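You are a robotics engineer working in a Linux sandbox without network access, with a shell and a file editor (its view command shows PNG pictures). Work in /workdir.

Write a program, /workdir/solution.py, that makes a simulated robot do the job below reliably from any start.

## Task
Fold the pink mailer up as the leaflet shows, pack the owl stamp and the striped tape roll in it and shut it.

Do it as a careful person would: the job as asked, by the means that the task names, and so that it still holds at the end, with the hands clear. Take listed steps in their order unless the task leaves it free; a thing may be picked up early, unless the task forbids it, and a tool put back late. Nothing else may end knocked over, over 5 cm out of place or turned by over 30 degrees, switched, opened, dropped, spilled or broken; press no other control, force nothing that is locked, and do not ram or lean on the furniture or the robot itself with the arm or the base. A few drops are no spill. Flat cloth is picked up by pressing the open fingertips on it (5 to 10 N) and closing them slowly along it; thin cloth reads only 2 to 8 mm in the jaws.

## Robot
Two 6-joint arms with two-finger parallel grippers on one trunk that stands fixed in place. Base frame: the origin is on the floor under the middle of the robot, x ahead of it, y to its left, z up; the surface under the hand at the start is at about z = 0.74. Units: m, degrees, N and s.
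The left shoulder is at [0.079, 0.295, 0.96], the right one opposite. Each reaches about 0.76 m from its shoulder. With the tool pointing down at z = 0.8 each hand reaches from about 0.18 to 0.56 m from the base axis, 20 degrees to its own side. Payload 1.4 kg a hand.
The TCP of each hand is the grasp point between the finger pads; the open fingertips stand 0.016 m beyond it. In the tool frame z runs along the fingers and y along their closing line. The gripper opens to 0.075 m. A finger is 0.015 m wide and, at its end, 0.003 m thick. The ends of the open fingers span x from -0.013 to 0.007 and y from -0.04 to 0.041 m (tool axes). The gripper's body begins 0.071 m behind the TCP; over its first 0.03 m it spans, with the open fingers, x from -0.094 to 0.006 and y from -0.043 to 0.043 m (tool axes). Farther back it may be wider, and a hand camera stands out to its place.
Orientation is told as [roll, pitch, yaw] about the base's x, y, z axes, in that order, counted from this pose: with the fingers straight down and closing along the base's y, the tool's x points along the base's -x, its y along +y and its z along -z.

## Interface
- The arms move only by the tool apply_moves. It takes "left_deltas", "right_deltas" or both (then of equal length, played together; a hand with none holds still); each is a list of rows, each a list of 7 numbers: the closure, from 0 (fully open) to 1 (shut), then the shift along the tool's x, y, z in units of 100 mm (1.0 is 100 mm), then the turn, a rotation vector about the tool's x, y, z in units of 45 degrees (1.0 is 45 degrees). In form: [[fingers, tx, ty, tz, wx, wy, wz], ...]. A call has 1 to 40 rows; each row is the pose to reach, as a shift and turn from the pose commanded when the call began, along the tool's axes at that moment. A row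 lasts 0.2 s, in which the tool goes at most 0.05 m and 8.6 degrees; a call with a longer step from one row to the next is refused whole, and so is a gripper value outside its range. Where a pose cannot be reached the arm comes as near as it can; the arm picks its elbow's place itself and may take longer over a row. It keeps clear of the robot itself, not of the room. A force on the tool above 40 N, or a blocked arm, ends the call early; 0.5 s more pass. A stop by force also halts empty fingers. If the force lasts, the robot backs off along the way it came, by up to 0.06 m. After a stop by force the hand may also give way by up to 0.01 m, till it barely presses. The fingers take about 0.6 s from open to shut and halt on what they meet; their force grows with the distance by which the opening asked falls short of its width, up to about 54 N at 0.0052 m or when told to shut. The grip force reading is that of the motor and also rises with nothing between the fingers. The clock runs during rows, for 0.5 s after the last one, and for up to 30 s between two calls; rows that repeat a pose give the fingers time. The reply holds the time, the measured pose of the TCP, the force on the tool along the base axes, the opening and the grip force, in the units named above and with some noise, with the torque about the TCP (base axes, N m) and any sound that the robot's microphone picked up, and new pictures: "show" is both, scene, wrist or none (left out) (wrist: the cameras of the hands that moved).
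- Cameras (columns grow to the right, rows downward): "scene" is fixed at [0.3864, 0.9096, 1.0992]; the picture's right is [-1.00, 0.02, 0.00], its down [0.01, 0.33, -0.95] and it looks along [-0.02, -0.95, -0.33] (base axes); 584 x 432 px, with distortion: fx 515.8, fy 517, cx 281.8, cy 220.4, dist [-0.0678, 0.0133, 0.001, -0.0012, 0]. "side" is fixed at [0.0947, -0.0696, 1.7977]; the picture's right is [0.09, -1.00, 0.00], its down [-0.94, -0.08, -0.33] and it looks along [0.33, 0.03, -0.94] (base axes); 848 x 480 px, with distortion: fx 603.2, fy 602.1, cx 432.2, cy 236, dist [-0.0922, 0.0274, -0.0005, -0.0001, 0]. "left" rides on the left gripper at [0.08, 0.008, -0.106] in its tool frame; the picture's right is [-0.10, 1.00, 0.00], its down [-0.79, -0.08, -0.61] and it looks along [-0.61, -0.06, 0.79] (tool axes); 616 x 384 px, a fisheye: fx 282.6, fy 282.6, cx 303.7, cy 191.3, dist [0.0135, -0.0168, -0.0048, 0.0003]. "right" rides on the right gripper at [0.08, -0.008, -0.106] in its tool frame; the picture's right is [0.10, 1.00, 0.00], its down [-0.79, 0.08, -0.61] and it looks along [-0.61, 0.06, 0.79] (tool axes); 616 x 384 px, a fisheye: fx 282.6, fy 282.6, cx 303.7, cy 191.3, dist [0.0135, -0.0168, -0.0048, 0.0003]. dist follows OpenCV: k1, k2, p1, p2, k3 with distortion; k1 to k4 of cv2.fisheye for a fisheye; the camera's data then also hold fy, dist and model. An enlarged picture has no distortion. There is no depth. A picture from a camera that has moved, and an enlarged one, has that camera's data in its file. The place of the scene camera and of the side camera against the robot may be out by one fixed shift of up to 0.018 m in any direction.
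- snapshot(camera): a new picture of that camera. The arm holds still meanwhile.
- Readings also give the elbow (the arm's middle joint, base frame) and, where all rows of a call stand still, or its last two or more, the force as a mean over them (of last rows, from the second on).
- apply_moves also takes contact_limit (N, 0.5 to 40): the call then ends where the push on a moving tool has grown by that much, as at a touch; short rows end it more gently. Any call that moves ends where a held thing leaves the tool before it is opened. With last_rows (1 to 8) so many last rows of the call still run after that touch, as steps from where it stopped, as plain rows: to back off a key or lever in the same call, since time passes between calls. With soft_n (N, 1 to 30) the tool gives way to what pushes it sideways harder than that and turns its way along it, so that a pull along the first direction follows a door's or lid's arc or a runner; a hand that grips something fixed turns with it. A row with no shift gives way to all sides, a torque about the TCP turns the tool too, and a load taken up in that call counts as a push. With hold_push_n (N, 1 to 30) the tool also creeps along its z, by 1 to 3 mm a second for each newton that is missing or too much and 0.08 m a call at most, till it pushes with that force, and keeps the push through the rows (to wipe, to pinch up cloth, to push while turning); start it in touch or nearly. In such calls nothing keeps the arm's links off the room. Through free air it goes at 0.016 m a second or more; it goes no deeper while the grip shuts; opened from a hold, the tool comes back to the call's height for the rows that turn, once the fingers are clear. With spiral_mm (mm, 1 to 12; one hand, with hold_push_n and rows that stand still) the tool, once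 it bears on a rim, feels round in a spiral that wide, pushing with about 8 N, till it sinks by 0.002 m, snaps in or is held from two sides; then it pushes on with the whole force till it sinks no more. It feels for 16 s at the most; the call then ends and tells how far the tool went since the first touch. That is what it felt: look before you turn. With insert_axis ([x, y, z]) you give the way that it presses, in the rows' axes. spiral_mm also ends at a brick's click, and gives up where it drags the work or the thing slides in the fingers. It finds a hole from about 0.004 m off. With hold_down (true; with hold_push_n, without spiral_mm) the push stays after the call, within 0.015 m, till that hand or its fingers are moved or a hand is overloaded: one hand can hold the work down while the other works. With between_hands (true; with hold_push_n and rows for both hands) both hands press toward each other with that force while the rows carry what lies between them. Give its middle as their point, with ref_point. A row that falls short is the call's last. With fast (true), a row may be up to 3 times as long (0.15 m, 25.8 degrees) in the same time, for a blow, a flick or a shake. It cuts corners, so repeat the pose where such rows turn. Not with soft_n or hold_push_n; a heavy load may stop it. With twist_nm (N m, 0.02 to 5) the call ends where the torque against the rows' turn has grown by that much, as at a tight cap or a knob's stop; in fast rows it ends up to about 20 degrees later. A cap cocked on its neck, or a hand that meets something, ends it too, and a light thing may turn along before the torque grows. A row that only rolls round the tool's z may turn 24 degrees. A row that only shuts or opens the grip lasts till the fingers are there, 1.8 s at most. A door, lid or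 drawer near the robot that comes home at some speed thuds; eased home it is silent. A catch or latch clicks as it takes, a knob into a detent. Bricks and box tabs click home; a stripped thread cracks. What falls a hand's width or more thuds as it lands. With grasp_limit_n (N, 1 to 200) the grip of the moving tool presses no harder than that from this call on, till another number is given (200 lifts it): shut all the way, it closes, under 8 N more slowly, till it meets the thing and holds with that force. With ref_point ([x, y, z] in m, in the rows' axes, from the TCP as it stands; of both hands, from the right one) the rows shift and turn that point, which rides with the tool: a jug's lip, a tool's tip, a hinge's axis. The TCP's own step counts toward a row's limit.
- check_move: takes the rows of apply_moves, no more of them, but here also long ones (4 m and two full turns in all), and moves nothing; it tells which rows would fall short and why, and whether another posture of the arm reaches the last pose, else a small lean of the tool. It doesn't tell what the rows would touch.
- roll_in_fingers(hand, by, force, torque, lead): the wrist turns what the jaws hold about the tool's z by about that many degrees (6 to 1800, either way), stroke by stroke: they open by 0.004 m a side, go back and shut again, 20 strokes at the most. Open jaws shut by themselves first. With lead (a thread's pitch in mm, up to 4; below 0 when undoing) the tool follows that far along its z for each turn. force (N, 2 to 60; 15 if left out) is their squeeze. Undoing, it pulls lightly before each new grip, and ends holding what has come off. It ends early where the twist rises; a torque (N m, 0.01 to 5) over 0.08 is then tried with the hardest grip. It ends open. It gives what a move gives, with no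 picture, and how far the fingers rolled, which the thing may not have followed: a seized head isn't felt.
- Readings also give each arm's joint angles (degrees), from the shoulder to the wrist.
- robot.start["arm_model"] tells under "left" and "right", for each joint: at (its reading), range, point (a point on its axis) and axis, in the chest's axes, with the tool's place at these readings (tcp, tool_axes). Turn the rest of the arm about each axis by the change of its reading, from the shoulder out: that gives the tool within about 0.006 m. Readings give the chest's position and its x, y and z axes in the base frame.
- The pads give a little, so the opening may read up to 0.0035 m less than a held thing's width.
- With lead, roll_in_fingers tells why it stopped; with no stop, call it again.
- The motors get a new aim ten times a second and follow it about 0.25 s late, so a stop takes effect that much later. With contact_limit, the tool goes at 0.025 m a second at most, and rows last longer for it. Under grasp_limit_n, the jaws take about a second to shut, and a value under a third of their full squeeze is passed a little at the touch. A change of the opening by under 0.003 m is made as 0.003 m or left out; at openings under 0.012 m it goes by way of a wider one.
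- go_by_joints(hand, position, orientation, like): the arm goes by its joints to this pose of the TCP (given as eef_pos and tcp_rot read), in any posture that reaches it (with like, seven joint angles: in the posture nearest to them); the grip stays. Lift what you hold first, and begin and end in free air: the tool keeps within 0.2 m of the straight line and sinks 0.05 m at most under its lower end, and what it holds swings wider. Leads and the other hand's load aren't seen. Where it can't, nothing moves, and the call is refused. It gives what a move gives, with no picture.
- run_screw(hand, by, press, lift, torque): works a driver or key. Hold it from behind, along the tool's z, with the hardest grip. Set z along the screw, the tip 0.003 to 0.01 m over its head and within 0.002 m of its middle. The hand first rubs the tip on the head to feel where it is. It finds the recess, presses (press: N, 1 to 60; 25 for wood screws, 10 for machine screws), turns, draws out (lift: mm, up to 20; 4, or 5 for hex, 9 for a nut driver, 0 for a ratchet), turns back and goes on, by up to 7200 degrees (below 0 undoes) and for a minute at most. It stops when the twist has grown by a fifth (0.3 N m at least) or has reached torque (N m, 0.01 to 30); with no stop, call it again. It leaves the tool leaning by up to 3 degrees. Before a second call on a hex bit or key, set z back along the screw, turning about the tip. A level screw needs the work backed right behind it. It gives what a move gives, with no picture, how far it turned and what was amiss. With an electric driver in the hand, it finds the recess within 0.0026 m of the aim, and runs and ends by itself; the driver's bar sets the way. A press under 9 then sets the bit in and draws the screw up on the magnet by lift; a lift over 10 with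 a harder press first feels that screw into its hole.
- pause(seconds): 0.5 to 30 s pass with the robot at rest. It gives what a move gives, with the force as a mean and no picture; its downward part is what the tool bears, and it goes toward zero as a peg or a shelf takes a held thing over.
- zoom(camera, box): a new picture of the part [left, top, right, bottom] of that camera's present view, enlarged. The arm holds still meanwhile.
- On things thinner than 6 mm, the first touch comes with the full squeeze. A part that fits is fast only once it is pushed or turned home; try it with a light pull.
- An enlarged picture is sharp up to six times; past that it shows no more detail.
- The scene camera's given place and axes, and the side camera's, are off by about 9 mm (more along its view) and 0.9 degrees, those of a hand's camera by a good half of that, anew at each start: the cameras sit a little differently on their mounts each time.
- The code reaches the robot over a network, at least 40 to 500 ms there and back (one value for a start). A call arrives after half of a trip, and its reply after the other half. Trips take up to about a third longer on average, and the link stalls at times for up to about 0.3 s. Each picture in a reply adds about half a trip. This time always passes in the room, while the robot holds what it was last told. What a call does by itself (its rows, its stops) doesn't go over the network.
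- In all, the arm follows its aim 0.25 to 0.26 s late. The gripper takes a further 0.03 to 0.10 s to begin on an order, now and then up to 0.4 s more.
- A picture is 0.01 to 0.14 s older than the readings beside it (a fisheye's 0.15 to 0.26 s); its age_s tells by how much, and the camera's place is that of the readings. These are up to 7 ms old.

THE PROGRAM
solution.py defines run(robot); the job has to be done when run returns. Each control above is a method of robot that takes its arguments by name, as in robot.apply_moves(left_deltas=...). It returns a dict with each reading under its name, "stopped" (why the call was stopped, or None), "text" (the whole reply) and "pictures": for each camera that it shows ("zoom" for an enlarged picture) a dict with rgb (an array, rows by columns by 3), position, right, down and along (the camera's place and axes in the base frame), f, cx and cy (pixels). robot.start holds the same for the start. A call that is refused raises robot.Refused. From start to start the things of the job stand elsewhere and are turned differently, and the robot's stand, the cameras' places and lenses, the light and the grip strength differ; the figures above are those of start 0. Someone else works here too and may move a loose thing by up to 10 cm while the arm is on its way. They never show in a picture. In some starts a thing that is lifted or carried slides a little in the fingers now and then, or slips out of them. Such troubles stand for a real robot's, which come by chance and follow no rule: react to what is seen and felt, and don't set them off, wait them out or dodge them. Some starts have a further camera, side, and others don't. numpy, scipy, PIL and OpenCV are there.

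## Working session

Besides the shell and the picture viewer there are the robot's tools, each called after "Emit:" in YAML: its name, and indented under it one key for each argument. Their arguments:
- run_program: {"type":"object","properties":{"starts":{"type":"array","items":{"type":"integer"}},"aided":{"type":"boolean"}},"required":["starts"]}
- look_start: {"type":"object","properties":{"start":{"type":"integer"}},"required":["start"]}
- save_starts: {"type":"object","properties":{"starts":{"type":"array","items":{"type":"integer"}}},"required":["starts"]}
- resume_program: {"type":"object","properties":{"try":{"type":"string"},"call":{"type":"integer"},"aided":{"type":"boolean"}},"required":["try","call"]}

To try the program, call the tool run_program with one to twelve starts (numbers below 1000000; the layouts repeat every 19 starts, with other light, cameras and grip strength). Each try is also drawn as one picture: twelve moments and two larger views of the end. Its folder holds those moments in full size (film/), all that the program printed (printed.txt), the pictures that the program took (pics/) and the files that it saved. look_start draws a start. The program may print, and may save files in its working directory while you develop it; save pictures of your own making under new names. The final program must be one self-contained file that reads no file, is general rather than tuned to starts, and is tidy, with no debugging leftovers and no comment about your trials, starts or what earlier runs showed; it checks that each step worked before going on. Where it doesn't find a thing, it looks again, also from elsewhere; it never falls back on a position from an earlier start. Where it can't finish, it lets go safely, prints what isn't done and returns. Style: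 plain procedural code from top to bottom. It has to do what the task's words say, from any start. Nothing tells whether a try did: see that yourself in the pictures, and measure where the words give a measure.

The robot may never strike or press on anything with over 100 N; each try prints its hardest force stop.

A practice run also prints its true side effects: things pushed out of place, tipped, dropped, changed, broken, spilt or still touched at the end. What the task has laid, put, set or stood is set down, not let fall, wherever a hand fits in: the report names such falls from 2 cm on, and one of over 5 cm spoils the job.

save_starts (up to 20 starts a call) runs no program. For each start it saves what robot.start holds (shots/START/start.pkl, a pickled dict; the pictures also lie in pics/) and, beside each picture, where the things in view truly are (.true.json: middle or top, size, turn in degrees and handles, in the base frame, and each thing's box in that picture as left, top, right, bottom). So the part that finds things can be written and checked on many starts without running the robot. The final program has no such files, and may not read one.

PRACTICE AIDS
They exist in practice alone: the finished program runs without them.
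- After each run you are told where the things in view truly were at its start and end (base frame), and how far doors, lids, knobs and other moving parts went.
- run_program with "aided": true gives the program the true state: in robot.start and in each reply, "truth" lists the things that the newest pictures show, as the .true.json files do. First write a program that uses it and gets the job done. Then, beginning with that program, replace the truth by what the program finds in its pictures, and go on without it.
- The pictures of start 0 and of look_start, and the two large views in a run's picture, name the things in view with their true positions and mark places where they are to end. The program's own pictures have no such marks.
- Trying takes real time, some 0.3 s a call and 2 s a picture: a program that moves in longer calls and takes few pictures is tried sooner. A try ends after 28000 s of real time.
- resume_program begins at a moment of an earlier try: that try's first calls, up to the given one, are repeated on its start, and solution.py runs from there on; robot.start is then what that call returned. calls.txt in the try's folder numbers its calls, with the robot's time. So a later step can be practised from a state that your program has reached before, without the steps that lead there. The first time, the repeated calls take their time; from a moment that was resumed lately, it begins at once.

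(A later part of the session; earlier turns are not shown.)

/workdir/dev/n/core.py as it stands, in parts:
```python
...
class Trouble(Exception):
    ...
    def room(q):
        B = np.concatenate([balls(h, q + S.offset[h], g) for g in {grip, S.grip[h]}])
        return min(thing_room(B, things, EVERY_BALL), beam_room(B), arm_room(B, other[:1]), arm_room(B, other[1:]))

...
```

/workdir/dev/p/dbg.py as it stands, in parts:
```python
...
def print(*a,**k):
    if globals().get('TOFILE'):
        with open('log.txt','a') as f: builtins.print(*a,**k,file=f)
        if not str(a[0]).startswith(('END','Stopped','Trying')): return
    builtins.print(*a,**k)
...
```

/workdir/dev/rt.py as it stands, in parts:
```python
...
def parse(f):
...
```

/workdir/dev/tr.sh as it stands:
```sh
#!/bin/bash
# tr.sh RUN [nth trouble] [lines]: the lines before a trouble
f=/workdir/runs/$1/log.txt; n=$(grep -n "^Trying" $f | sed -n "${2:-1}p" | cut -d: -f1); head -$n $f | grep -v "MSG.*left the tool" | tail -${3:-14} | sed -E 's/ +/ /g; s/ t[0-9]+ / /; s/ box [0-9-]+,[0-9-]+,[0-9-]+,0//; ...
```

```bash
cd /workdir; sed -n '495,512p' runs/061_start96/calls.txt | cut -c1-250; grep -n "MSG" runs/061_start96/log.txt | sed -n 1,40p | cut -c1-200 | awk -F: '$1>270 && $1<345'; cat dev/p/model.py | head -70
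```

```text
495 838.9 s apply_moves
496 839.8 s apply_moves
497 841.2 s apply_moves
498 842.2 s apply_moves
499 843.6 s apply_moves
500 844.8 s apply_moves
501 847.0 s apply_moves
502 848.6 s apply_moves
503 850.2 s apply_moves
504 851.8 s apply_moves
505 853.6 s apply_moves
506 855.6 s apply_moves
507 857.3 s apply_moves
508 860.0 s apply_moves
509 861.3 s apply_moves
510 863.9 s apply_moves
511 864.0 s snapshot
512 864.2 s zoom
303:   MSG 479 ['stopped in row 2 (left hand): the held thing left the tool; the commanded pose is now the measured one']
314:   MSG 490 ['stopped in row 2 (left hand): the held thing left the tool; the commanded pose is now the measured one']
317:   MSG 493 ['stopped in row 2 (left hand): the held thing left the tool; the commanded pose is now the measured one']
319:   MSG 495 ['stopped in row 3 (left hand): the held thing left the tool; the commanded pose is now the measured one']
320:   MSG 496 ['stopped in row 2 (left hand): the held thing left the tool; the commanded pose is now the measured one']


# ---------------------------------------------------------------- the mailer

HALF = 0.0015


def make_panels():
    """The blank's panels as it lies flat: u to the right, v toward the lid, from the middle of the base."""
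    panels = {}

    def add(name, parent, hinge, out, outline):
        outline, out = np.array(outline) / 1000, np.asarray(out, float)
        if cv2.contourArea(outline.astype(np.float32), True) < 0:
            outline = outline[::-1]
        hull = cv2.convexHull(outline.astype(np.float32))[:, 0].astype(float)
        normals = np.array([unit([e[1], -e[0]]) for e in np.roll(hull, -1, 0) - hull])
        grid = np.stack(np.meshgrid(*[np.linspace(a, b, 2 + int((b - a) / 0.009)) for a, b in zip(hull.min(0), hull.max(0))]), -1).reshape(-1, 2)
        limits, reach = np.sum(hull * normals, 1), outline @ out[:2] - hinge / 1000
        dots = np.r_[grid[(grid @ normals.T - limits).max(1) < 1e-4], hull]
        rim = np.linspace(outline, np.roll(outline, -1, 0), 3, endpoint=False, axis=1).reshape(-1, 2)
        panels[name] = SimpleNamespace(parent=parent, hinge=out * hinge / 1000 + HALF * UP, out=out, axis=np.cross(out, UP),
                                       length=reach.max(), width=np.ptp(outline[reach < 1e-4] @ out[1::-1]), outline=outline, normals=normals, limits=limits,
                                       rim=np.c_[rim, np.full(len(rim), HALF)], dots=np.c_[dots, np.full(len(dots), HALF)],
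                                       chain=panels[parent].chain + [name] if parent else [])

    def mirrored(half):
        return half + [(-u, v) for u, v in half[::-1]]

    add('base', None, 0, V, mirrored([(88.3, -51.6), (88.3, 51.6)]))
    add('front wall', 'base', 51.6, -V, mirrored([(4, -104.5), (8.5, -108), (10.5, -114.3), (85, -114.3), (85, -51.6)]))
    add('back wall', 'base', 51.6, V, mirrored([(85, 51.6), (85, 114.5)]))
    add('lid', 'back wall', 114.5, V, mirrored([(76.5, 114.5), (76.5, 213.5)]))
    add('tuck flap', 'lid', 213.5, V, mirrored([(72.5, 213.5), (72.5, 249), (70.8, 257), (66, 264), (59, 268.7), (51, 270.3)]))
    ear = np.array([(85, 54.7), (128, 54.7), (131.7, 58.5), (131.7, 96.5), (107.5, 110.5), (85, 112)])
    wing = np.array([(76.5, 117), (85, 117.5), (95, 121), (104, 127), (112, 135), (120, 145), (130.5, 159), (130.5, 187.5), (76.5, 206.5)])
    for side, s in SIDE.items():
        def strip(near, wide, far, narrow):
            return [(s * near, -wide), (s * far, -narrow), (s * far, narrow), (s * near, wide)]
        add(side + ' front ear', 'front wall', 85, s * U, ear * [s, -1])
        add(side + ' back ear', 'back wall', 85, s * U, ear * [s, 1])
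        add(side + ' outer wall', 'base', 88.3, s * U, strip(88.3, 52.7, 151.3, 52.7))
        add(side + ' wall top', side + ' outer wall', 151.3, s * U, strip(151.3, 48.9, 158, 48.7))
        add(side + ' inner wall', side + ' wall top', 158, s * U, strip(158, 48.7, 218.5, 45.7))
        add(side + ' lid wing', 'lid', 76.5, s * U, wing * [s, 1])
    return panels


def make_edges():
    """Points along the panels' edges, their directions, their panels and the crease that each lies on."""
    found = []
    for i, (name, p) in enumerate(PANELS.items()):
        for a, b in zip(p.outline, np.roll(p.outline, -1, 0)):
            n, along = max(1, int(np.linalg.norm(b - a) / 0.004)), np.r_[unit(b - a), 0]
            for t in (np.arange(n) + 0.5) / n:
                x = np.r_[a + (b - a) * t, HALF]
                creases = [j for j, (other, q) in enumerate(PANELS.items())
                           if q.parent and name in (other, q.parent) and abs(along @ q.axis) > 0.99 and abs((x - q.hinge) @ q.out) < 1e-4]
                if abs(x[0]) < 0.218 or abs(x[1]) > 0.012:
                    found.append((x, along, i, creases[0] if creases else 0))
    return [np.array(column) for column in zip(*found)]


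PANELS = make_panels()
HINGES = list(PANELS)[1:]
BACK_EARS, FRONT_EARS, INNER_WALLS, WINGS = [[side + k for side in SIDE] for k in (' back ear', ' front ear', ' inner wall', ' lid wing')]
MOVES_WITH = np.array([[k in p.chain for k in HINGES] for p in PANELS.values()])
EDGE_POINTS, EDGE_ALONG, EDGE_PANEL, EDGE_CREASE = make_edges()
```

```bash
cd /workdir; for d in runs/06[01]_start*; do grep -A4 "press_ways \[-\?0.083" $d/log.txt | grep -E "go |hold " | sed -E 's/ +/ /g; s/ t[0-9]+ / /; s/ box [0-9-]+,[0-9-]+,[0-9-]+,[0-9]+//; s/(fw|bw|[lr][fb]e|[lr]ow|[lr]iw)=[0-9.]+ ?//g; s/go (left|right) room.*press_ways//' | paste - - | sed "s/^/${d:5:3}${d: -3} /" | cut -c1-150; done; sed -n 1,60p dev/p/place.py
```

```text
060t76   [-0.083 -0.025 0.064] [0 1 0] 0.75 1 0 15	534 hold l[-84.8 -23.4 65.1] F[0.6 -0.3 -14.7] o18.4 g0 lwt=91.9 
060t78   [-0.083 -0.025 0.064] [0 1 0] 0.75 1 0 15	568 hold l[-83.8 -26.4 64.2] F[0.1 -0.2 -14.6] o18.7 g0 lwt=91.4 
060t78   [0.083 0.005 0.064] [0 1 0] 0.75 -1 10 15	657 hold r[87.4 1.9 56.5] F[-0.5 -0.4 -12.8] o18.3 g0 
060t79   [0.083 -0.025 0.064] [0 1 0] 0.75 -1 0 15	455 hold r[83.5 -26.9 63.2] F[-0.6 -0.2 -14.5] o18.5 g0 rwt=91.8 
060t79   [-0.083 -0.025 0.064] [0 1 0] 0.75 1 -10 15	538 hold l[-85 -26 62.9] F[0.2 -0.1 -12.7] o18.5 g0 lwt=82.6 
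060t81   [-0.083 -0.025 0.064] [0 1 0] 0.75 1 0 15	510 hold l[-83.1 -25.8 64.5] F[0.5 -0.5 -15] o18.7 g0 lwt=91 
060t81   [0.083 0.005 0.064] [0 1 0] 0.75 -1 10 15	591 hold r[86.6 3.7 59.9] F[-0.4 -0.6 -13.5] o18.5 g0 rwt=83 
060t85   [-0.083 -0.025 0.064] [0 1 0] 0.75 1 0 15	547 hold l[-84 -27.9 63] F[0.6 0.5 -14.6] o18.7 g0 lwt=90.8 
060t85   [0.083 0.005 0.064] [0 1 0] 0.75 -1 10 15	632 hold r[85.3 4.4 61.6] F[-0.9 -0.1 -13.5] o18.5 g0 rwt=84.2 
060t88   [-0.083 -0.025 0.064] [0 1 0] 0.75 1 0 15	429 hold l[-83.9 -25.9 64.4] F[0.5 0.2 -15] o18.7 g0 lwt=91.3 
060t88   [0.083 -0.025 0.064] [1 0 0] 1.0 1 20 15	512 hold r[83.9 -27.4 62.3] F[-0.3 0.6 -13.2] o0.0 g43 rwt=92.8 
060t91   [-0.083 -0.025 0.064] [0 1 0] 0.75 1 0 15	483 hold l[-84 -26.8 63.6] F[0.1 0.4 -13.1] o18.4 g0 lwt=91.2 
060t94   [-0.083 -0.025 0.064] [0 1 0] 0.75 1 0 15	428 hold l[-84.5 -27 62.5] F[0.3 0.3 -14.1] o18.9 g0 lwt=90.9 
061100   [-0.083 -0.025 0.064] [0 1 0] 0.75 1 0 15	468 hold l[-84.2 -26 64.8] F[0.6 -0.3 -15.3] o18.2 g0 lwt=91.6 
061100   [0.083 0.005 0.064] [0 1 0] 0.75 -1 10 15	569 hold r[84.7 2.6 59.4] F[-0.3 -0.5 -13.5] o18.7 g0 rwt=89 
061101   [0.083 -0.025 0.064] [1 0 0] 1.0 1 20 15	439 hold r[83.8 -28.4 62.3] F[0.4 0.2 -14.8] o0.0 g38 rwt=92.1 
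061101   [-0.083 0.005 0.064] [0 1 0] 0.75 1 -10 15	514 hold l[-84.5 3.4 65] F[0.5 -0.8 -15.4] o18.2 g0 lwt=85.6 rwt=92.6
061102   [-0.083 -0.025 0.064] [0 1 0] 0.75 1 0 15	472 hold l[-84.8 -26.5 64.4] F[-0.2 0.1 -12.5] o18.4 g0 lwt=90.6 
061102   [0.083 0.005 0.064] [0 1 0] 0.75 -1 10 15	628 hold r[84.1 2 58.5] F[-0.1 -0 -13.3] o18.2 g0 rwt=89 
061104   [0.083 -0.025 0.064] [1 0 0] 1.0 1 20 15	456 hold r[83.6 -27.1 61.7] F[-0.4 0.1 -14.3] o0.0 g44 rwt=94.4 
061104   [-0.083 0.005 0.064] [0 1 0] 0.75 1 -10 15	569 hold l[-84.4 4.4 61.6] F[0.9 0.1 -13.7] o18.4 g0 lwt=86 
061106   [-0.083 -0.025 0.064] [0 1 0] 0.75 1 0 15	451 hold l[-83.6 -26.8 64.9] F[0.3 -0.1 -13.3] o18.9 g0 lwt=91.5 
061106   [0.083 -0.01 0.064] [0 1 0] 0.75 -1 10 15	577 hold r[86.1 -13.7 59.2] F[-0.8 0.1 -13.7] o19.1 g0 lwt=92 rwt=84.8 
061107   [-0.083 0.005 0.064] [0 1 0] 0.75 1 -10 15	446 hold l[-84.7 3.3 61.8] F[0.3 -0.2 -12.9] o19.1 g0 lwt=94.8 
061107   [0.083 -0.025 0.064] [1 0 0] 1.0 1 20 15	573 hold r[81.8 -26.3 61.3] F[-0.4 0.8 -14.2] o0.0 g41 rwt=94.8 
061109   [-0.083 0.005 0.064] [0 1 0] 0.75 1 -10 15	466 hold l[-85.7 2.5 63.2] F[0 -0.1 -14.1] o19.1 g0 lwt=84.2 
061109   [0.083 -0.025 0.064] [1 0 0] 1.0 1 20 15	576 hold r[84.4 -26.3 64.3] F[-0.2 0.6 -13.7] o0.0 g44 rwt=86.9 
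061t93   [0.083 -0.025 0.064] [1 0 0] 1.0 1 20 15	517 hold r[83.7 -28.5 62] F[0.5 -0.4 -13.2] o0.0 g42 rwt=89.7 
061t93   [-0.083 -0.025 0.064] [0 1 0] 0.75 1 -10 15	659 hold l[-85.7 -28.2 63.9] F[0.4 -0.4 -13.6] o18.6 g1
061t94   [-0.083 -0.025 0.064] [0 1 0] 0.75 1 0 15	458 hold l[-83.7 -26.2 62.4] F[0.4 0.5 -14.4] o18.9 g0 lwt=90.7 
061t94   [0.083 -0.01 0.064] [0 1 0] 0.75 -1 10 15	553 hold r[85.4 -12.3 57.9] F[-0.5 -0.6 -13.1] o18.5 g0 rwt=90.2 
061t96   [0.083 -0.025 0.064] [1 0 0] 1.0 1 20 15	430 hold r[83.1 -27.5 61.5] F[0.1 0.4 -14.4] o0.0 g40 rwt=94.2 
061t96   [-0.083 -0.025 0.064] [1 0 0] 1.0 1 20 15	519 hold l[-83.6 -28.3 63.9] F[0.6 0.9 -14.3] o0.0 g42 lwt=70.6 
061t96   [-0.083 -0.025 0.064] [1 0 0] 1.0 1 30 15	525 hold l[-82.7 -28 64.2] F[0.9 1.3 -15] o0.0 g42 lwt=70.9 
061t96   [-0.083 -0.025 0.064] [0 1 0] 0.75 -1 -10 15	531 hold l[-82.7 -26 64.6] F[1.1 0.3 -14.6] o19.1 g0 lwt=71.4 
061t97   [-0.083 0.005 0.064] [0 1 0] 0.75 1 -20 15	404 hold l[-85.7 3.6 63] F[0.8 -0.3 -14.2] o18.7 g0 lwt=93.8 
061t97   [0.083 -0.025 0.064] [1 0 0] 1.0 1 20 15	512 hold r[83.6 -27 62.7] F[0.1 0.3 -14.4] o0.0 g44 rwt=93.2 


# ---------------------------------------------------------------- taking hold

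CARD = 2 * HALF
LEANS = range(-30, 41, 10)


def press_ways(spot, across, grip, sign, lean, force):
    """Two fingertips come down on flat card and press it."""
    R = frame(rot(across, lean) @ -UP, sign * np.cross(across, UP))
    tip = corner(R, -UP) * [1, 0, 1]
    ways = [way(spot + z * UP, R, grip, tip) for z in (0.05, 0.012, CARD)]
    return ways + [pushing(ways[-1], -force * UP)], abs(lean) * 1e-4


def clamp_ways(name, at, sign, lean, force=0, most=180):
    """The fingers take an upright panel by its faces, from above, and press it down; they lean it back to the most that it may stand at."""
    hinge, out, up, axis = crease(name, at)
    along, normal = rot(axis, S.angles[name]) @ out, rot(axis, S.angles[name]) @ up
    R = frame(rot(normal, lean) @ -along, sign * axis)
    place = hinge + (PANELS[name].length - 0.023) * along
    ways = [way(place + z * along, R, 0.55) for z in (0.05, 0.034, 0)] + [way(place, R, 1.), way(place, R, 1., force=-force * along)]
    back, spring = rot(axis, min(0, most - S.angles[name])), 0.4 * np.clip(S.angles[name] - most, 0, 8)
    return ways + [way(hinge + back @ (place - hinge), back @ R, 1., force=-force * along - spring * normal)], abs(lean) * 1.2e-4


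def hold(o):
    h, ways = approach(o)
    settle(h, ways[1], 0.002)
    follow(0.005, rest=1, **{h: ways[2:]})
    S.holding[h] = ways[-2::-1]
    line('hold', h, ways[1].point)  #D


def let_go(h):
    ways, S.holding[h] = S.holding[h], None
    follow(0.008, 3, **{h: ways})


# ---------------------------------------------------------------- placing the mailer

CLEAR = 0.018
WORKSPACE = np.array([[0.24, -0.08, -175], [0.5, 0.32, -5]])
HANDY = np.array([0.39, 0.13, -90])


def card_room(places):
    """How far the mailer stays from the things round it, and its base from the table's edge, at each of some places."""
    M = np.array(list(panel_frames(np.eye(4), S.angles).values()))[EDGE_PANEL[::3]]
    dots = laid_out(np.einsum('nij,nj->ni', M[:, :3, :3], EDGE_POINTS[::3]) + M[:, :3, 3], places)
    base = laid_out(border(0.088, 0.052, 0, 2) if S.angles['back wall'] > 20 else border(0.06, 0.05, 0, 2) + 0.055 * V, places)
    return np.minimum(S.things.query(dots, distance_upper_bound=0.03)[0].min(1), base[..., 0].min(1) - S.edge + 0.008)


def route_to(goal):
    """Places through which the mailer can slide to a goal without brushing anything, or None."""
    here = flat_place(S.box)
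    need = min(CLEAR, card_room(here[None])[0]) - 0.004
    middles = [(here + goal) / 2, np.r_[goal[:2], here[2]], np.r_[here[:2], goal[2]]]
```

```bash
cd /workdir/dev; cat > rt2.py <<'EOF'
import sys; sys.path.insert(0,'/workdir/dev')
from rt import *
for run,k in (('061_start99',1),('061_start93',2),('061_start102',2)):
    c=parse('/workdir/runs/%s/log.txt'%run)[k]; print(run,c['ch'])
    for r in c['rows'][:13]: print('  ',r[0],r[1],r[2],r[3],'o',r[4],r[5:])
EOF
python3 rt2.py
```

```text
061_start99 ('0.005', '35', '45')
   417 [-116.0, 5.0, 77.0] [-116.2, 5.7, 78.1] [0.3, 0.5, -0.8] o 42.0 (51.1, 50.4, 19.6)
   418 [-105.0, 5.0, 76.0] [-103.4, 5.8, 76.1] [0.2, -0.2, -0.4] o 49.0 (55.8, 62.9, 21.7)
   419 [-95.0, 5.0, 74.0] [-94.7, 5.4, 73.7] [0.4, -0.0, -1.2] o 55.0 (60.9, 69.1, 23.3)
   420 [-86.0, 5.0, 70.0] [-86.7, 5.2, 70.3] [0.6, 0.3, -2.3] o 58.0 (66.2, 75.3, 25.0)
   421 [-79.0, 5.0, 65.0] [-80.2, 4.8, 64.9] [0.9, 0.4, -3.2] o 61.1 (70.8, 82.8, 27.1)
   422 [-75.0, 5.0, 64.0] [-71.4, 3.4, 64.3] [0.1, -0.0, -3.2] o 54.2 (71.7, 82.8, 27.6)
   423 [-71.0, 5.0, 63.0] [-70.5, 3.8, 64.3] [1.1, 0.8, -4.7] o 46.4 (72.5, 80.7, 29.6)
   424 [-67.0, 5.0, 62.0] [-66.4, 4.3, 62.7] [1.3, 1.1, -5.3] o 39.8 (74.7, 78.3, 32.2)
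   425 [-62.0, 5.0, 61.0] [-66.0, 5.2, 61.5] [2.4, 1.7, -6.5] o 33.1 (81.0, 45.3, 71.5)
   426 [-64.0, 5.0, 57.0] [-65.5, 5.2, 59.5] [2.0, 2.1, -8.5] o 30.2 (84.8, 18.4, 100.7)
   427 [-67.0, 5.0, 54.0] [-65.3, 5.0, 58.4] [2.1, 3.1, -11.0] o 27.9 (87.5, 3.1, 116.1)
   428 [-69.0, 5.0, 52.0] [-65.0, 5.2, 57.1] [1.9, 4.3, -13.6] o 26.3 (89.7, -9.6, 128.2)
   429 [-61.0, 5.0, 57.0] [-59.2, 4.5, 55.4] [0.6, -1.2, -0.8] o 29.9 (89.7, 25.3, 99.9)
061_start93 ('0.005', '35', '45')
   615 [-115.0, 5.0, 76.0] [-112.9, 5.5, 76.5] [1.1, 1.2, -2.2] o 43.8 (51.2, 55.4, 18.9)
   616 [-105.0, 5.0, 75.0] [-103.0, 5.3, 75.9] [1.2, 1.1, -2.5] o 50.9 (56.8, 62.5, 20.4)
   617 [-95.0, 5.0, 73.0] [-93.5, 5.2, 73.5] [1.1, 0.7, -2.7] o 53.9 (61.4, 70.2, 22.4)
   618 [-86.0, 5.0, 70.0] [-87.5, 4.8, 67.2] [0.7, 0.0, -2.2] o 57.0 (64.0, 81.9, 25.8)
   619 [-79.0, 5.0, 65.0] [-82.4, 4.8, 65.4] [2.6, 2.3, -6.3] o 60.0 (68.6, 83.9, 25.8)
   620 [-75.0, 5.0, 64.0] [-70.9, 5.0, 64.9] [0.4, 0.4, -4.0] o 53.4 (71.2, 83.1, 26.9)
   621 [-71.0, 5.0, 63.0] [-70.1, 4.9, 64.6] [1.6, 1.5, -6.0] o 46.6 (72.1, 81.3, 29.1)
   622 [-67.0, 5.0, 62.0] [-66.6, 5.5, 63.3] [2.1, 1.5, -6.7] o 38.9 (73.5, 77.0, 34.6)
   623 [-62.0, 5.0, 61.0] [-64.7, 5.8, 60.7] [2.9, 1.8, -7.4] o 32.2 (82.2, 56.8, 59.9)
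   627 [-64.0, 5.0, 57.0] [-62.4, 3.2, 52.7] [0.3, -1.5, -2.2] o 28.6 (85.3, 68.9, 64.0)
   628 [-67.0, 5.0, 54.0] [-63.9, 0.1, 48.8] [-0.8, -3.2, 1.0] o 24.8 (87.1, 73.8, 69.7)
   629 [-69.0, 5.0, 52.0] [-65.8, -1.8, 47.7] [-1.3, -4.2, 3.6] o 22.1 (87.7, 76.1, 72.9)
   630 [-61.0, 5.0, 57.0] [-59.3, -5.0, 49.3] [-0.6, -1.3, 1.9] o 29.3 (86.0, 72.0, 64.1)
061_start102 ('0.005', '35', '30')
   587 [114.0, 5.0, 76.0] [113.9, 3.1, 75.7] [-1.3, 1.6, -1.8] o 45.0 (51.0, 51.9, 22.8)
   588 [103.0, 5.0, 76.0] [101.3, 3.9, 75.7] [-1.3, 1.3, -1.9] o 51.0 (55.7, 57.5, 23.4)
   589 [94.0, 5.0, 73.0] [93.3, 4.1, 71.2] [-0.9, 0.8, -1.8] o 57.0 (58.1, 66.0, 26.5)
   590 [86.0, 5.0, 70.0] [86.6, 3.7, 67.4] [-1.1, 0.9, -2.5] o 60.0 (61.8, 71.4, 28.5)
   591 [79.0, 5.0, 65.0] [80.0, 3.6, 61.3] [-0.6, 0.5, -2.3] o 60.0 (65.2, 79.9, 31.6)
   592 [75.0, 5.0, 64.0] [74.3, 3.5, 60.3] [-0.0, -0.5, -1.3] o 53.1 (69.8, 79.4, 31.6)
   593 [71.0, 5.0, 63.0] [70.1, 2.7, 60.4] [-0.3, -0.3, -1.3] o 46.1 (72.4, 78.7, 31.6)
   594 [67.0, 5.0, 62.0] [66.3, 1.8, 59.7] [-0.4, -0.2, -1.6] o 39.2 (73.9, 77.9, 32.5)
   595 [62.0, 5.0, 61.0] [68.3, 2.2, 56.9] [-1.6, -0.1, -1.7] o 32.6 (77.2, 66.4, 49.6)
   596 [64.0, 5.0, 57.0] [63.1, 0.3, 57.1] [-0.8, -0.3, -2.0] o 28.0 (88.0, 75.2, 34.5)
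   597 [67.0, 5.0, 54.0] [63.3, -0.0, 55.8] [-0.7, -0.1, -2.8] o 25.3 (90.4, 78.6, 35.6)
   598 [69.0, 5.0, 52.0] [65.5, -0.1, 53.8] [-1.3, 0.6, -3.6] o 22.4 (90.4, 85.4, 36.4)
   599 [61.0, 5.0, 57.0] [59.2, -0.4, 54.0] [-0.8, 0.3, -2.2] o 31.4 (88.7, 79.8, 33.3)
```

```bash
cd /workdir/dev; grep -n "^Trying" ../runs/061_start{100,101,106,93,94,97}/log.txt | cut -c9-140; for r in 100 101 106; do n=$(grep "^Trying" ../runs/061_start$r/log.txt | grep -n "shut the lid" | head -1 | cut -d: -f1); echo == $r; W=170 ./tr.sh 061_start$r $n 16 | sed -E 's/ (fw|[lr][fb]e|[lr]ow|[lr]wt|[lr]iw)[=:][0-9.\/]+//g'; done
```

```text
061_start100/log.txt:503:Trying again to shut the lid: the right hand is held up
061_start101/log.txt:497:Trying again to shut the lid: the left hand is held up
061_start106/log.txt:310:Trying again to lock the sides: injected
061_start106/log.txt:506:Trying again to shut the lid: the left hand is held up
061_start93/log.txt:30:Trying again to fold the back ears: a move was cut short: stopped in row 4 (right hand): the force on the too
061_start93/log.txt:362:Trying again to lock the sides: injected
061_start94/log.txt:419:Trying again to pack the stamp and the tape: the tape roll is not in the fingers
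061_start97/log.txt:310:Trying again to lock the sides: injected
061_start97/log.txt:391:Trying again to pack the stamp and the tape: no room for the hands
== 100
828 t [15 8 177] r[13.9 10.9 177.4] F[0.2 0.2 -0.8] o74.9 g0 l=4.9 tf=64.2
829 t [15 -2 164] r[13.9 -0.9 165.6] F[0 0.3 -1.7] o74.9 g0 bw=90.8 l=9.3 tf=77.5
830 t [15 -7 150] r[14.5 -8.3 154] F[-0.2 0.5 -3.6] o63.1 g0 l=13.5 tf=89.4
831 t [15 -6 142] r[14.4 -7.2 142.9] F[0.1 0.6 -3.9] o51.6 g1 l=14.9 tf=105.6
832 t [15 -3 135] r[14.9 -3.1 137.7] F[-0.6 0.7 -5.2] o45.8 g1 l=14.4 tf=115.3
833 t [15 -0 129] r[15.6 0.7 128] F[-0.6 0.4 -5.4] o38.2 g1 l=10.2 tf=131.2
834 t [15 -9 120] r[15.5 -1.4 113.6] F[0.3 -0.6 -3.7] o38.4 g2 l=11.2 tf=141.7
835 t [15 -17 109] r[16.7 -10.3 104.3] F[0.5 -1.5 -3.2] o38.4 g2 l=8.3 tf=143
836 t [15 -24 98] r[19.7 -26.9 90.8] F[0.6 -1.3 -2] o38.4 g2 l=6.9 tf=140.7
837 t [15 -30 87] r[20.2 -34.9 84] F[-0.4 -0.4 -3.4] o41.8 g2 l=10.4 tf=134.9
838 t [15 -35 76] r[20.7 -35.9 79.1] F[-2.3 0.2 -5.7] o43.2 g46 l=14.3 tf=133.5
839 t [15 -39 69] r[18.7 -37.9 76.7] F[-4.4 1.2 -9.3] o52.3 g55 tf=111.5
840 t [15 -43 69] r[17.4 -34.8 79.5] F[-6.8 -0.2 -13.4] o52.1 g54 box 337,116,-114,1 l=11.1 tf=110.8
841 t [15 1 78] r[7.5 6 95.2] F[-8 -1.4 -16.8] o57.8 g1 l=9.5 tf=104.6
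842 t [15 -0 73] r[6.9 6.9 94.8] F[-9.9 -2.5 -21.1] o57.8 g1 l=5.9
Trying again to shut the lid: the right hand is held up
== 101
761 t [15 -2 164] l[14.9 -1.5 163.2] F[0 0.2 -1.7] o74.9 g0 bw=90.7 l=8.1 tf=82.5
762 t [15 -8 150] l[15.1 -8.8 149.2] F[0 0.3 -2.5] o62.1 g0 bw=91.2 l=12.6 tf=97.5
763 t [15 -6 142] l[14.4 -8.7 141.5] F[-0 0.4 -2.9] o52.0 g1 l=10.9 tf=107.6
764 t [15 -3 135] l[13.6 -4.2 136] F[0.4 0.5 -4.1] o45.5 g0 l=10.1 tf=115.6
765 t [15 -1 129] l[14.9 1.3 128.8] F[0.5 0 -4.5] o39.0 g1 l=6.4 tf=130.9
766 t [15 -10 120] l[15.5 -3.4 117.8] F[0.1 -0.5 -3.6] o39.0 g1 l=11.2 tf=137.1
767 t [15 -18 109] l[16.2 -8.7 108.9] F[-0.1 -1.6 -3.3] o39.0 g1 l=14.9 tf=139.5
768 t [15 -25 98] l[17 -20.2 99.9] F[-0.2 -2.2 -3.6] o39.3 g3 l=22.2 tf=140.1
769 t [15 -30 87] l[17.3 -26.8 89.5] F[-0.3 -2.4 -4.5] o40.3 g3 l=29.5
770 t [15 -36 76] l[17.5 -33.2 79.5] F[-0.6 -2.6 -5] o42.6 g3 l=31.3 tf=138.2
771 t [15 -40 69] l[16.9 -38.3 71.3] F[-0.4 -2.6 -6.2] o45.0 g3 l=29.5 tf=135.2
772 t [15 -43 69] l[15.5 -36.7 75] F[1.5 -2.5 -9.7] o45.2 g4 l=25 tf=136
773 t [15 0 78] l[16.1 8.1 88.7] F[4.1 -3.1 -15.3] o58.5 g21 l=20.7 tf=111
774 t [15 -1 73] l[16.3 11.3 88.7] F[7.1 -3.8 -20.9] o58.2 g10 box 348,126,-67,2 bw=90.7 l=18.9
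775 t [15 -1 69] l[15.2 18.3 84] F[9 -6.1 -22.8] o58.8 g12 box 349,126,-67,11 l=25.8 tf=110.4
Trying again to shut the lid: the left hand is held up
== 106
824 t [15 19 183] l[16 18.9 185.4] F[0.2 -0.1 -0.7] o75.0 g0 tf=57.8
825 t [15 6 175] l[15.9 8.7 173] F[-0.3 -0.1 -0.7] o75.0 g0 l=4.6 tf=71.8
826 t [15 -3 164] l[16 -1.7 164.2] F[-0.3 -0 -1.6] o75.0 g0 bw=91 l=8.5 tf=79.9
827 t [15 -8 150] l[15.7 -10.2 149.4] F[-0.7 0.4 -2.2] o63.5 g1 l=14.3 tf=93.5
828 t [15 -7 142] l[14.1 -9.4 141.8] F[-0.5 0.7 -2.9] o51.7 g1 l=12 tf=105.4
829 t [15 -4 135] l[13.2 -5.3 136.8] F[0.2 0.6 -4.3] o45.9 g1 l=10.2 tf=114.6
830 t [15 -1 129] l[13.3 1.5 129.3] F[0.7 0.2 -5.1] o36.8 g1 l=8.7 tf=131.7
831 t [15 -11 120] l[14.6 -3.1 115.8] F[0.2 -0.8 -3.2] o37.8 g2 tf=140.6
832 t [15 -18 109] l[15.4 -9 108.5] F[0.2 -1.8 -3.2] o37.9 g1 l=13.9 tf=142
833 t [15 -25 98] l[11.3 -32.4 92.6] F[-0.5 -1.2 -1.6] o37.9 g3 l=5.8 tf=141.4
834 t [15 -31 87] l[11.3 -35.2 83.2] F[-0.6 -1.3 -1.5] o41.3 g2 l=10.4 tf=135.9
835 t [15 -36 76] l[11.3 -38.5 76.9] F[1.4 -0.1 -4.6] o44.7 g2 l=15.5 tf=131.2
836 t [15 -40 69] l[11.8 -39.1 73.7] F[4.4 1.8 -10.5] o44.9 g3 l=18.4
837 t [15 -44 69] l[12.8 -33.4 78.3] F[7.3 1.4 -15.2] o45.2 g5 box 339,108,-69,4 tf=129.2
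838 t [15 -0 78] l[16 15.4 90.5] F[8.6 -1.3 -17.7] o58.9 g2 box 341,108,-69,11 bw=90.4 l=25 tf=106.1
Trying again to shut the lid: the left hand is held up
```

```bash
cd /workdir/runs; for d in 061_start* 060_start*; do python3 - $d <<'EOF'
import sys,re
d=sys.argv[1]; ang={}; cur=None; out=[]
for ln in open(d+'/log.txt'):
    for k,v in re.findall(r'(?<![:\w])(\w+)=(-?[\d.]+)',ln): ang[k]=float(v)
    m=re.search(r'go (\w+) room.*close_ways (.*)',ln)
    if m: cur=[d[:3]+d[-3:],m[1][0],m[2].rsplit(' ',1)[0],'w%.0f/%.0f'%(ang.get('llw',0),ang.get('rlw',0)),'%.0f/%.0f:'%(ang.get('l',0),ang.get('tf',0))]; out.append(cur); continue
    if cur is not None:
        if re.match(r'\d+ t ',ln): cur.append('%.0f/%.0f'%(ang.get('l',0),ang.get('tf',0)))
        elif re.search('MARK|Trying',ln): cur.append('X' if 'Trying' in ln else 'ok'); cur=None
for c in out: print(*c)
EOF
done
```

```text
061100 r 0.015 1 30 w93/92 -0/53: 1/54 5/64 9/78 14/89 15/106 14/115 10/131 11/142 8/143 7/141 10/135 14/134 14/112 11/111 10/105 6/105 X
061100 r -0.015 1 30 w93/92 3/82: 3/82 5/95 8/97 8/103 7/110 8/118 10/130 14/135 22/137 32/137 38/136 50/131 62/128 68/126 74/107 76/105 76/103 76/102 ok
061100 l -0.015 1 0 w93/92 72/103: 87/92 88/92 88/92 75/103 75/114 74/120 74/124 74/124 74/124 74/123 75/122 82/110 82/102 81/97 83/96 86/94 90/89 90/89 ok
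061101 l 0.015 -1 -30 w92/92 1/59: 1/62 4/76 8/82 13/98 11/108 10/116 6/131 11/137 15/140 22/140 30/140 31/138 30/135 25/136 21/111 19/111 26/110 X
061101 l 0 -1 -30 w92/92 11/80: 11/80 16/90 16/90 15/92 18/101 18/107 18/122 26/125 35/125 43/125 51/124 57/119 64/116 71/109 76/101 80/99 83/96 87/93 ok
061102 r 0.015 1 30 w94/95 2/58: 2/58 5/75 9/84 13/95 13/105 11/114 10/128 14/136 19/140 27/140 33/141 38/137 42/136 63/134 76/114 73/114 70/113 70/112 ok
061102 l -0.015 1 0 w94/95 62/107: 62/107 66/114 66/114 66/114 66/114 66/114 69/124 70/124 70/124 64/122 64/123 61/119 65/117 72/111 79/99 82/97 86/93 90/89 ok
061104 l 0.015 -1 -30 w92/92 1/49: 2/51 7/62 11/74 17/86 19/101 19/109 16/128 16/138 20/139 27/140 35/140 46/134 56/131 65/129 77/105 80/102 79/101 82/99 ok
061104 l -0.015 -1 0 w92/92 68/104: 86/93 88/92 88/92 88/92 88/91 88/91 88/91 88/92 88/92 88/92 77/100 77/100 77/100 77/100 78/100 81/97 86/94 88/92 ok
061106 l 0.015 -1 -30 w93/92 1/57: 1/58 5/72 8/80 14/94 12/105 10/115 9/132 9/141 14/142 6/141 10/136 16/131 18/131 18/129 25/106 X
061106 l 0 -1 -30 w93/92 7/80: 7/81 11/94 11/94 15/98 14/106 14/115 14/126 20/133 27/134 36/134 45/133 55/127 61/124 70/121 79/99 81/98 86/93 91/89 ok
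061107 r 0.015 1 30 w94/92 1/53: 1/56 6/68 10/78 14/95 14/106 14/113 12/127 14/139 20/140 28/140 36/139 42/136 54/132 66/129 74/109 76/108 76/106 76/105 ok
061107 l -0.015 1 0 w94/92 62/106: 62/106 70/112 70/112 70/111 70/111 70/110 72/117 72/117 72/117 72/116 69/114 67/108 68/106 72/103 74/102 79/99 85/94 88/92 ok
061109 l -0.015 -1 -30 w92/92 2/49: 2/50 7/64 11/75 16/92 17/102 19/113 16/124 16/137 19/139 26/139 35/138 52/134 58/132 63/130 77/106 80/103 78/101 81/100 ok
061t93 r 0.015 1 30 w93/93 0/56: 1/60 4/72 8/81 11/95 11/101 12/114 12/128 15/134 21/136 30/136 46/132 58/126 65/124 73/122 77/99 85/94 89/90 90/89 ok
061t94 l -0.015 -1 -30 w92/93 2/50: 2/50 6/66 10/76 16/91 16/101 17/114 14/124 13/138 16/140 23/140 32/140 39/137 57/131 65/129 77/103 81/98 83/96 89/91 ok
061t97 l -0.015 1 -30 w92/94 2/48: 2/51 7/66 10/77 15/92 16/103 16/112 14/126 18/131 28/132 37/131 53/127 61/121 64/121 74/116 82/97 84/95 88/91 92/88 ok
060t78 r 0.015 1 30 w92/92 -1/57: -1/57 4/66 8/79 12/95 10/106 11/115 10/128 14/134 19/137 29/137 37/136 44/132 59/127 70/124 76/101 82/97 84/95 85/95 ok
060t79 r 0.015 1 30 w93/74 2/58: 2/62 6/70 10/82 14/95 14/104 15/117 14/126 18/132 19/137 19/141 14/137 19/132 20/131 17/131 13/104 8/102 X
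060t79 r 0.015 1 30 w93/76 6/76: 6/76 10/95 10/95 11/101 11/110 12/120 12/127 18/134 20/138 19/141 16/139 20/132 20/132 17/131 13/107 X
060t79 l 0.015 1 -30 w93/76 6/73: 6/84 10/99 12/100 12/105 14/113 12/120 13/132 19/131 21/140 X
060t79 l 0 1 -30 w93/76 8/83: 8/86 12/100 12/100 11/103 13/109 13/116 14/127 20/133 20/136 21/139 21/139 X
060t79 l 0.015 1 -15 w93/75 7/83: 8/85 12/99 12/99 14/99 14/107 14/113 15/126 20/132 20/137 20/141 20/140 21/130 21/131 X
060t81 r 0.015 1 30 w93/92 0/60: X
060t81 r 0.015 1 30 w89/92 -1/60: -0/60 5/68 9/80 13/96 8/106 10/110 12/124 15/133 26/136 33/136 43/135 57/129 64/126 71/123 77/101 82/96 86/93 88/92 ok
060t85 l 0.015 -1 -30 w93/93 2/56: 2/56 7/69 10/78 14/92 9/104 11/112 11/129 13/138 16/141 21/143 14/137 20/132 22/132 25/132 29/112 X
060t85 l 0 -1 -30 w93/93 9/72: 9/72 13/86 13/86 16/92 16/100 16/107 17/121 24/129 32/130 39/131 47/129 54/125 62/121 69/117 78/100 81/98 85/95 88/92 ok
060t88 l 0.015 -1 -30 w93/92 2/58: 1/58 5/73 9/80 14/94 8/108 9/117 9/126 13/136 18/138 27/138 37/137 52/130 59/129 66/127 75/102 80/99 86/93 88/92 ok
```

```bash
cd /workdir/runs; for d in 061_start100 061_start101 061_start106 061_start93 061_start102 061_start107; do echo $d; awk '/go .*close_ways/{p++} p==1' $d/log.txt | head -24 | grep -E "^[0-9]+ (t|pressed) " | sed -n '4,19p' | sed -E 's/ +/ /g; s/^[0-9]+ t \[[^]]*\] t[0-9]+ //; s/ o[0-9.]+ g[0-9]+//' | awk '{printf "%s\n",$0}' | sed -E 's/^[lr]\[[^ ]+ ([^]]*)\] F\[[^ ]+ /\1 F[/; s/ (fw|[lr][fb]e|[lr]ow|[lr]wt|[lr]iw|bw)=[0-9.]+//g' | cut -c1-90; done
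```

```text
061_start100
-8.3 154 F[0.5 -3.6] box 375,100,-116,0 l=13.5 tf=89.4
-7.2 142.9 F[0.6 -3.9] box 375,100,-116,0 l=14.9 tf=105.6
-3.1 137.7 F[0.7 -5.2] box 375,100,-116,0 l=14.4 tf=115.3
0.7 128 F[0.4 -5.4] box 373,101,-116,0 l=10.2 tf=131.2
-1.4 113.6 F[-0.6 -3.7] box 372,101,-116,0 l=11.2 tf=141.7
-10.3 104.3 F[-1.5 -3.2] box 363,105,-117,0 l=8.3 tf=143
-26.9 90.8 F[-1.3 -2] box 344,112,-117,0 l=6.9 tf=140.7
-34.9 84 F[-0.4 -3.4] box 338,115,-115,0 l=10.4 tf=134.9
-35.9 79.1 F[0.2 -5.7] box 337,115,-115,0 l=14.3 tf=133.5
-37.9 76.7 F[1.2 -9.3] box 336,115,-114,0 tf=111.5
-34.8 79.5 F[-0.2 -13.4] box 337,116,-114,1 l=11.1 tf=110.8
6 95.2 F[-1.4 -16.8] box 341,120,-114,0 l=9.5 tf=104.6
6.9 94.8 F[-2.5 -21.1] box 341,120,-114,0 l=5.9
061_start101
-8.8 149.2 F[0.3 -2.5] box 376,140,-68,0 l=12.6 tf=97.5
-8.7 141.5 F[0.4 -2.9] box 376,140,-68,0 l=10.9 tf=107.6
-4.2 136 F[0.5 -4.1] box 376,140,-68,0 l=10.1 tf=115.6
1.3 128.8 F[0 -4.5] box 372,138,-68,0 l=6.4 tf=130.9
-3.4 117.8 F[-0.5 -3.6] box 372,138,-68,0 l=11.2 tf=137.1
-8.7 108.9 F[-1.6 -3.3] box 371,137,-69,0 l=14.9 tf=139.5
-20.2 99.9 F[-2.2 -3.6] box 365,134,-69,0 l=22.2 tf=140.1
-26.8 89.5 F[-2.4 -4.5] box 363,133,-69,0 l=29.5
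-33.2 79.5 F[-2.6 -5] box 357,130,-69,0 l=31.3 tf=138.2
-38.3 71.3 F[-2.6 -6.2] box 349,126,-67,0 l=29.5 tf=135.2
-36.7 75 F[-2.5 -9.7] box 349,126,-67,0 l=25 tf=136
8.1 88.7 F[-3.1 -15.3] box 348,126,-67,0 l=20.7 tf=111
11.3 88.7 F[-3.8 -20.9] box 348,126,-67,2 l=18.9
18.3 84 F[-6.1 -22.8] box 349,126,-67,11 l=25.8 tf=110.4
061_start106
-10.2 149.4 F[0.4 -2.2] box 377,121,-69,0 l=14.3 tf=93.5
-9.4 141.8 F[0.7 -2.9] box 377,121,-69,0 l=12 tf=105.4
-5.3 136.8 F[0.6 -4.3] box 376,121,-69,0 l=10.2 tf=114.6
1.5 129.3 F[0.2 -5.1] box 373,119,-69,0 l=8.7 tf=131.7
-3.1 115.8 F[-0.8 -3.2] box 371,119,-69,0 tf=140.6
-9 108.5 F[-1.8 -3.2] box 369,118,-69,0 l=13.9 tf=142
-32.4 92.6 F[-1.2 -1.6] box 339,109,-69,0 l=5.8 tf=141.4
-35.2 83.2 F[-1.3 -1.5] box 338,109,-69,0 l=10.4 tf=135.9
-38.5 76.9 F[-0.1 -4.6] box 338,109,-69,0 l=15.5 tf=131.2
-39.1 73.7 F[1.8 -10.5] box 338,109,-69,0 l=18.4
-33.4 78.3 F[1.4 -15.2] box 339,108,-69,4 tf=129.2
15.4 90.5 F[-1.3 -17.7] box 341,108,-69,11 l=25 tf=106.1
061_start93
-7.8 150.2 F[0.5 -2.5] box 374,140,-127,0 l=11 tf=95.1
-6.9 145.7 F[0.2 -4.2] box 375,140,-127,0 tf=100.9
-3.4 136.8 F[0.2 -4.9] box 375,140,-127,0 l=12.5 tf=113.8
-1 127.1 F[0.2 -4.8] box 374,140,-127,0 tf=127.7
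-3.7 118.7 F[-0.4 -4.9] box 374,140,-128,0 l=14.9 tf=133.6
-10.7 109.9 F[-1.1 -5.8] box 374,140,-128,0 l=21.2 tf=135.5
-21.6 99.7 F[-1.3 -6.3] box 371,143,-127,0 l=30.1
-33.2 85.7 F[-0.9 -6.4] box 370,143,-127,0 l=46.4 tf=131.5
-40.5 73.1 F[-0.5 -5.7] box 370,143,-127,0 l=57.9 tf=125.9
-43.3 66.7 F[-0.1 -6] box 370,143,-127,0 l=64.9 tf=124.1
-45.5 66 F[-0.5 -5.6] box 369,143,-127,0 l=72.6 tf=121.6
-0.3 73 F[-1.5 -5.1] box 369,143,-127,0 l=76.9 tf=99.4
-0.8 67.1 F[-1.3 -3.4] box 369,143,-127,0 l=84.6 tf=94
0.4 63.9 F[-1.5 -2.4] box 369,143,-127,0 l=89.2 tf=90.1
-1.9 62.7 F[-1.3 -2] box 369,143,-127,0 l=90.4 tf=89
925 pressed t1790 r[18.7 -0.9 60.7] F[0.6 -1 -8.7] box 368,143,-127,0 l=91.5 tf=88
061_start102
-8.7 149.4 F[0.4 -2.2] box 393,144,-128,0 l=12.9 tf=95.4
-6.5 143.6 F[0.3 -3.2] box 393,144,-128,0 tf=104.6
-4.6 136.3 F[0.3 -3.9] box 393,144,-128,0 l=10.8 tf=114.2
-0.2 130.5 F[-0.1 -5] box 391,146,-128,0 l=10.3 tf=128.1
-4.5 119 F[-0.6 -4.9] box 391,146,-128,0 l=14.5 tf=136
-10.7 107.9 F[-1.4 -5] box 390,147,-128,0 l=19.3 tf=139.9
-22.7 99.3 F[-1.4 -5.5] box 385,151,-128,0 l=27
-30.3 88.3 F[-1.4 -6.2] box 382,153,-128,0 l=33 tf=140.8
-35.2 79.7 F[-1.2 -6.7] box 382,153,-128,0 l=38.4 tf=137.1
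-37.5 74.2 F[-1.4 -8.4] box 381,153,-128,0 l=42 tf=135.8
-44.8 67.5 F[-2.1 -8.2] box 381,153,-128,0 l=62.7 tf=134.4
-5.7 70.5 F[-2.4 -6.7] box 380,154,-128,0 l=76 tf=113.6
-3.2 73.1 F[-2.5 -7.2] box 380,154,-128,0 l=73
-3 74.4 F[-2.7 -8.8] box 380,154,-128,0 l=70 tf=112.8
-2.9 73.9 F[-3.1 -10.8] box 380,154,-128,0 tf=111.9
961 pressed t1895 r[15.3 -2.6 73.3] F[-2.2 -1.3 -12.4] box 380,154,-128,0
061_start107
-8.7 150.5 F[0.6 -3] box 392,101,-116,0 l=14.1 tf=95.1
-8.7 142.8 F[0.6 -3.7] box 392,101,-116,0 l=13.5 tf=105.7
-5.8 136.8 F[0.5 -4.5] box 392,101,-116,0 tf=113.2
0.6 131.9 F[0.1 -5.8] box 390,103,-116,0 l=11.6 tf=127
-2.8 117.2 F[-0.6 -4.7] box 390,103,-117,0 l=14.2 tf=138.9
-9.2 107.5 F[-1.8 -4.3] box 390,104,-117,0 l=20.1 tf=140.3
-23 97.5 F[-2 -4.2] box 382,107,-116,0 l=28.2
-33.3 88.4 F[-1.7 -5.6] box 377,109,-116,0 l=35.6 tf=139.2
-39.1 79.4 F[-1.1 -6.5] box 377,109,-116,0 l=42.5 tf=135.6
-45.7 70.5 F[-0.1 -7.7] box 377,109,-116,0 l=54.3 tf=131.8
-48.8 68.4 F[-0.3 -8] box 377,109,-116,0 l=65.8 tf=129
-5 72.3 F[-0.9 -7.1] box 376,108,-116,0 l=74 tf=109.1
-4.7 72.3 F[-0.8 -7.4] box 376,108,-116,0 l=75.6 tf=107.8
-4.7 72.1 F[-0.7 -9.1] box 376,108,-116,0 tf=106.3
-4.2 71.4 F[-0.6 -11.3] box 377,109,-116,0 tf=105.2
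856 pressed t1614 r[17.1 -5.2 70.6] F[-2.2 -0.9 -12.3] box 377,109,-116,0 l=76.7 tf=104.3
```

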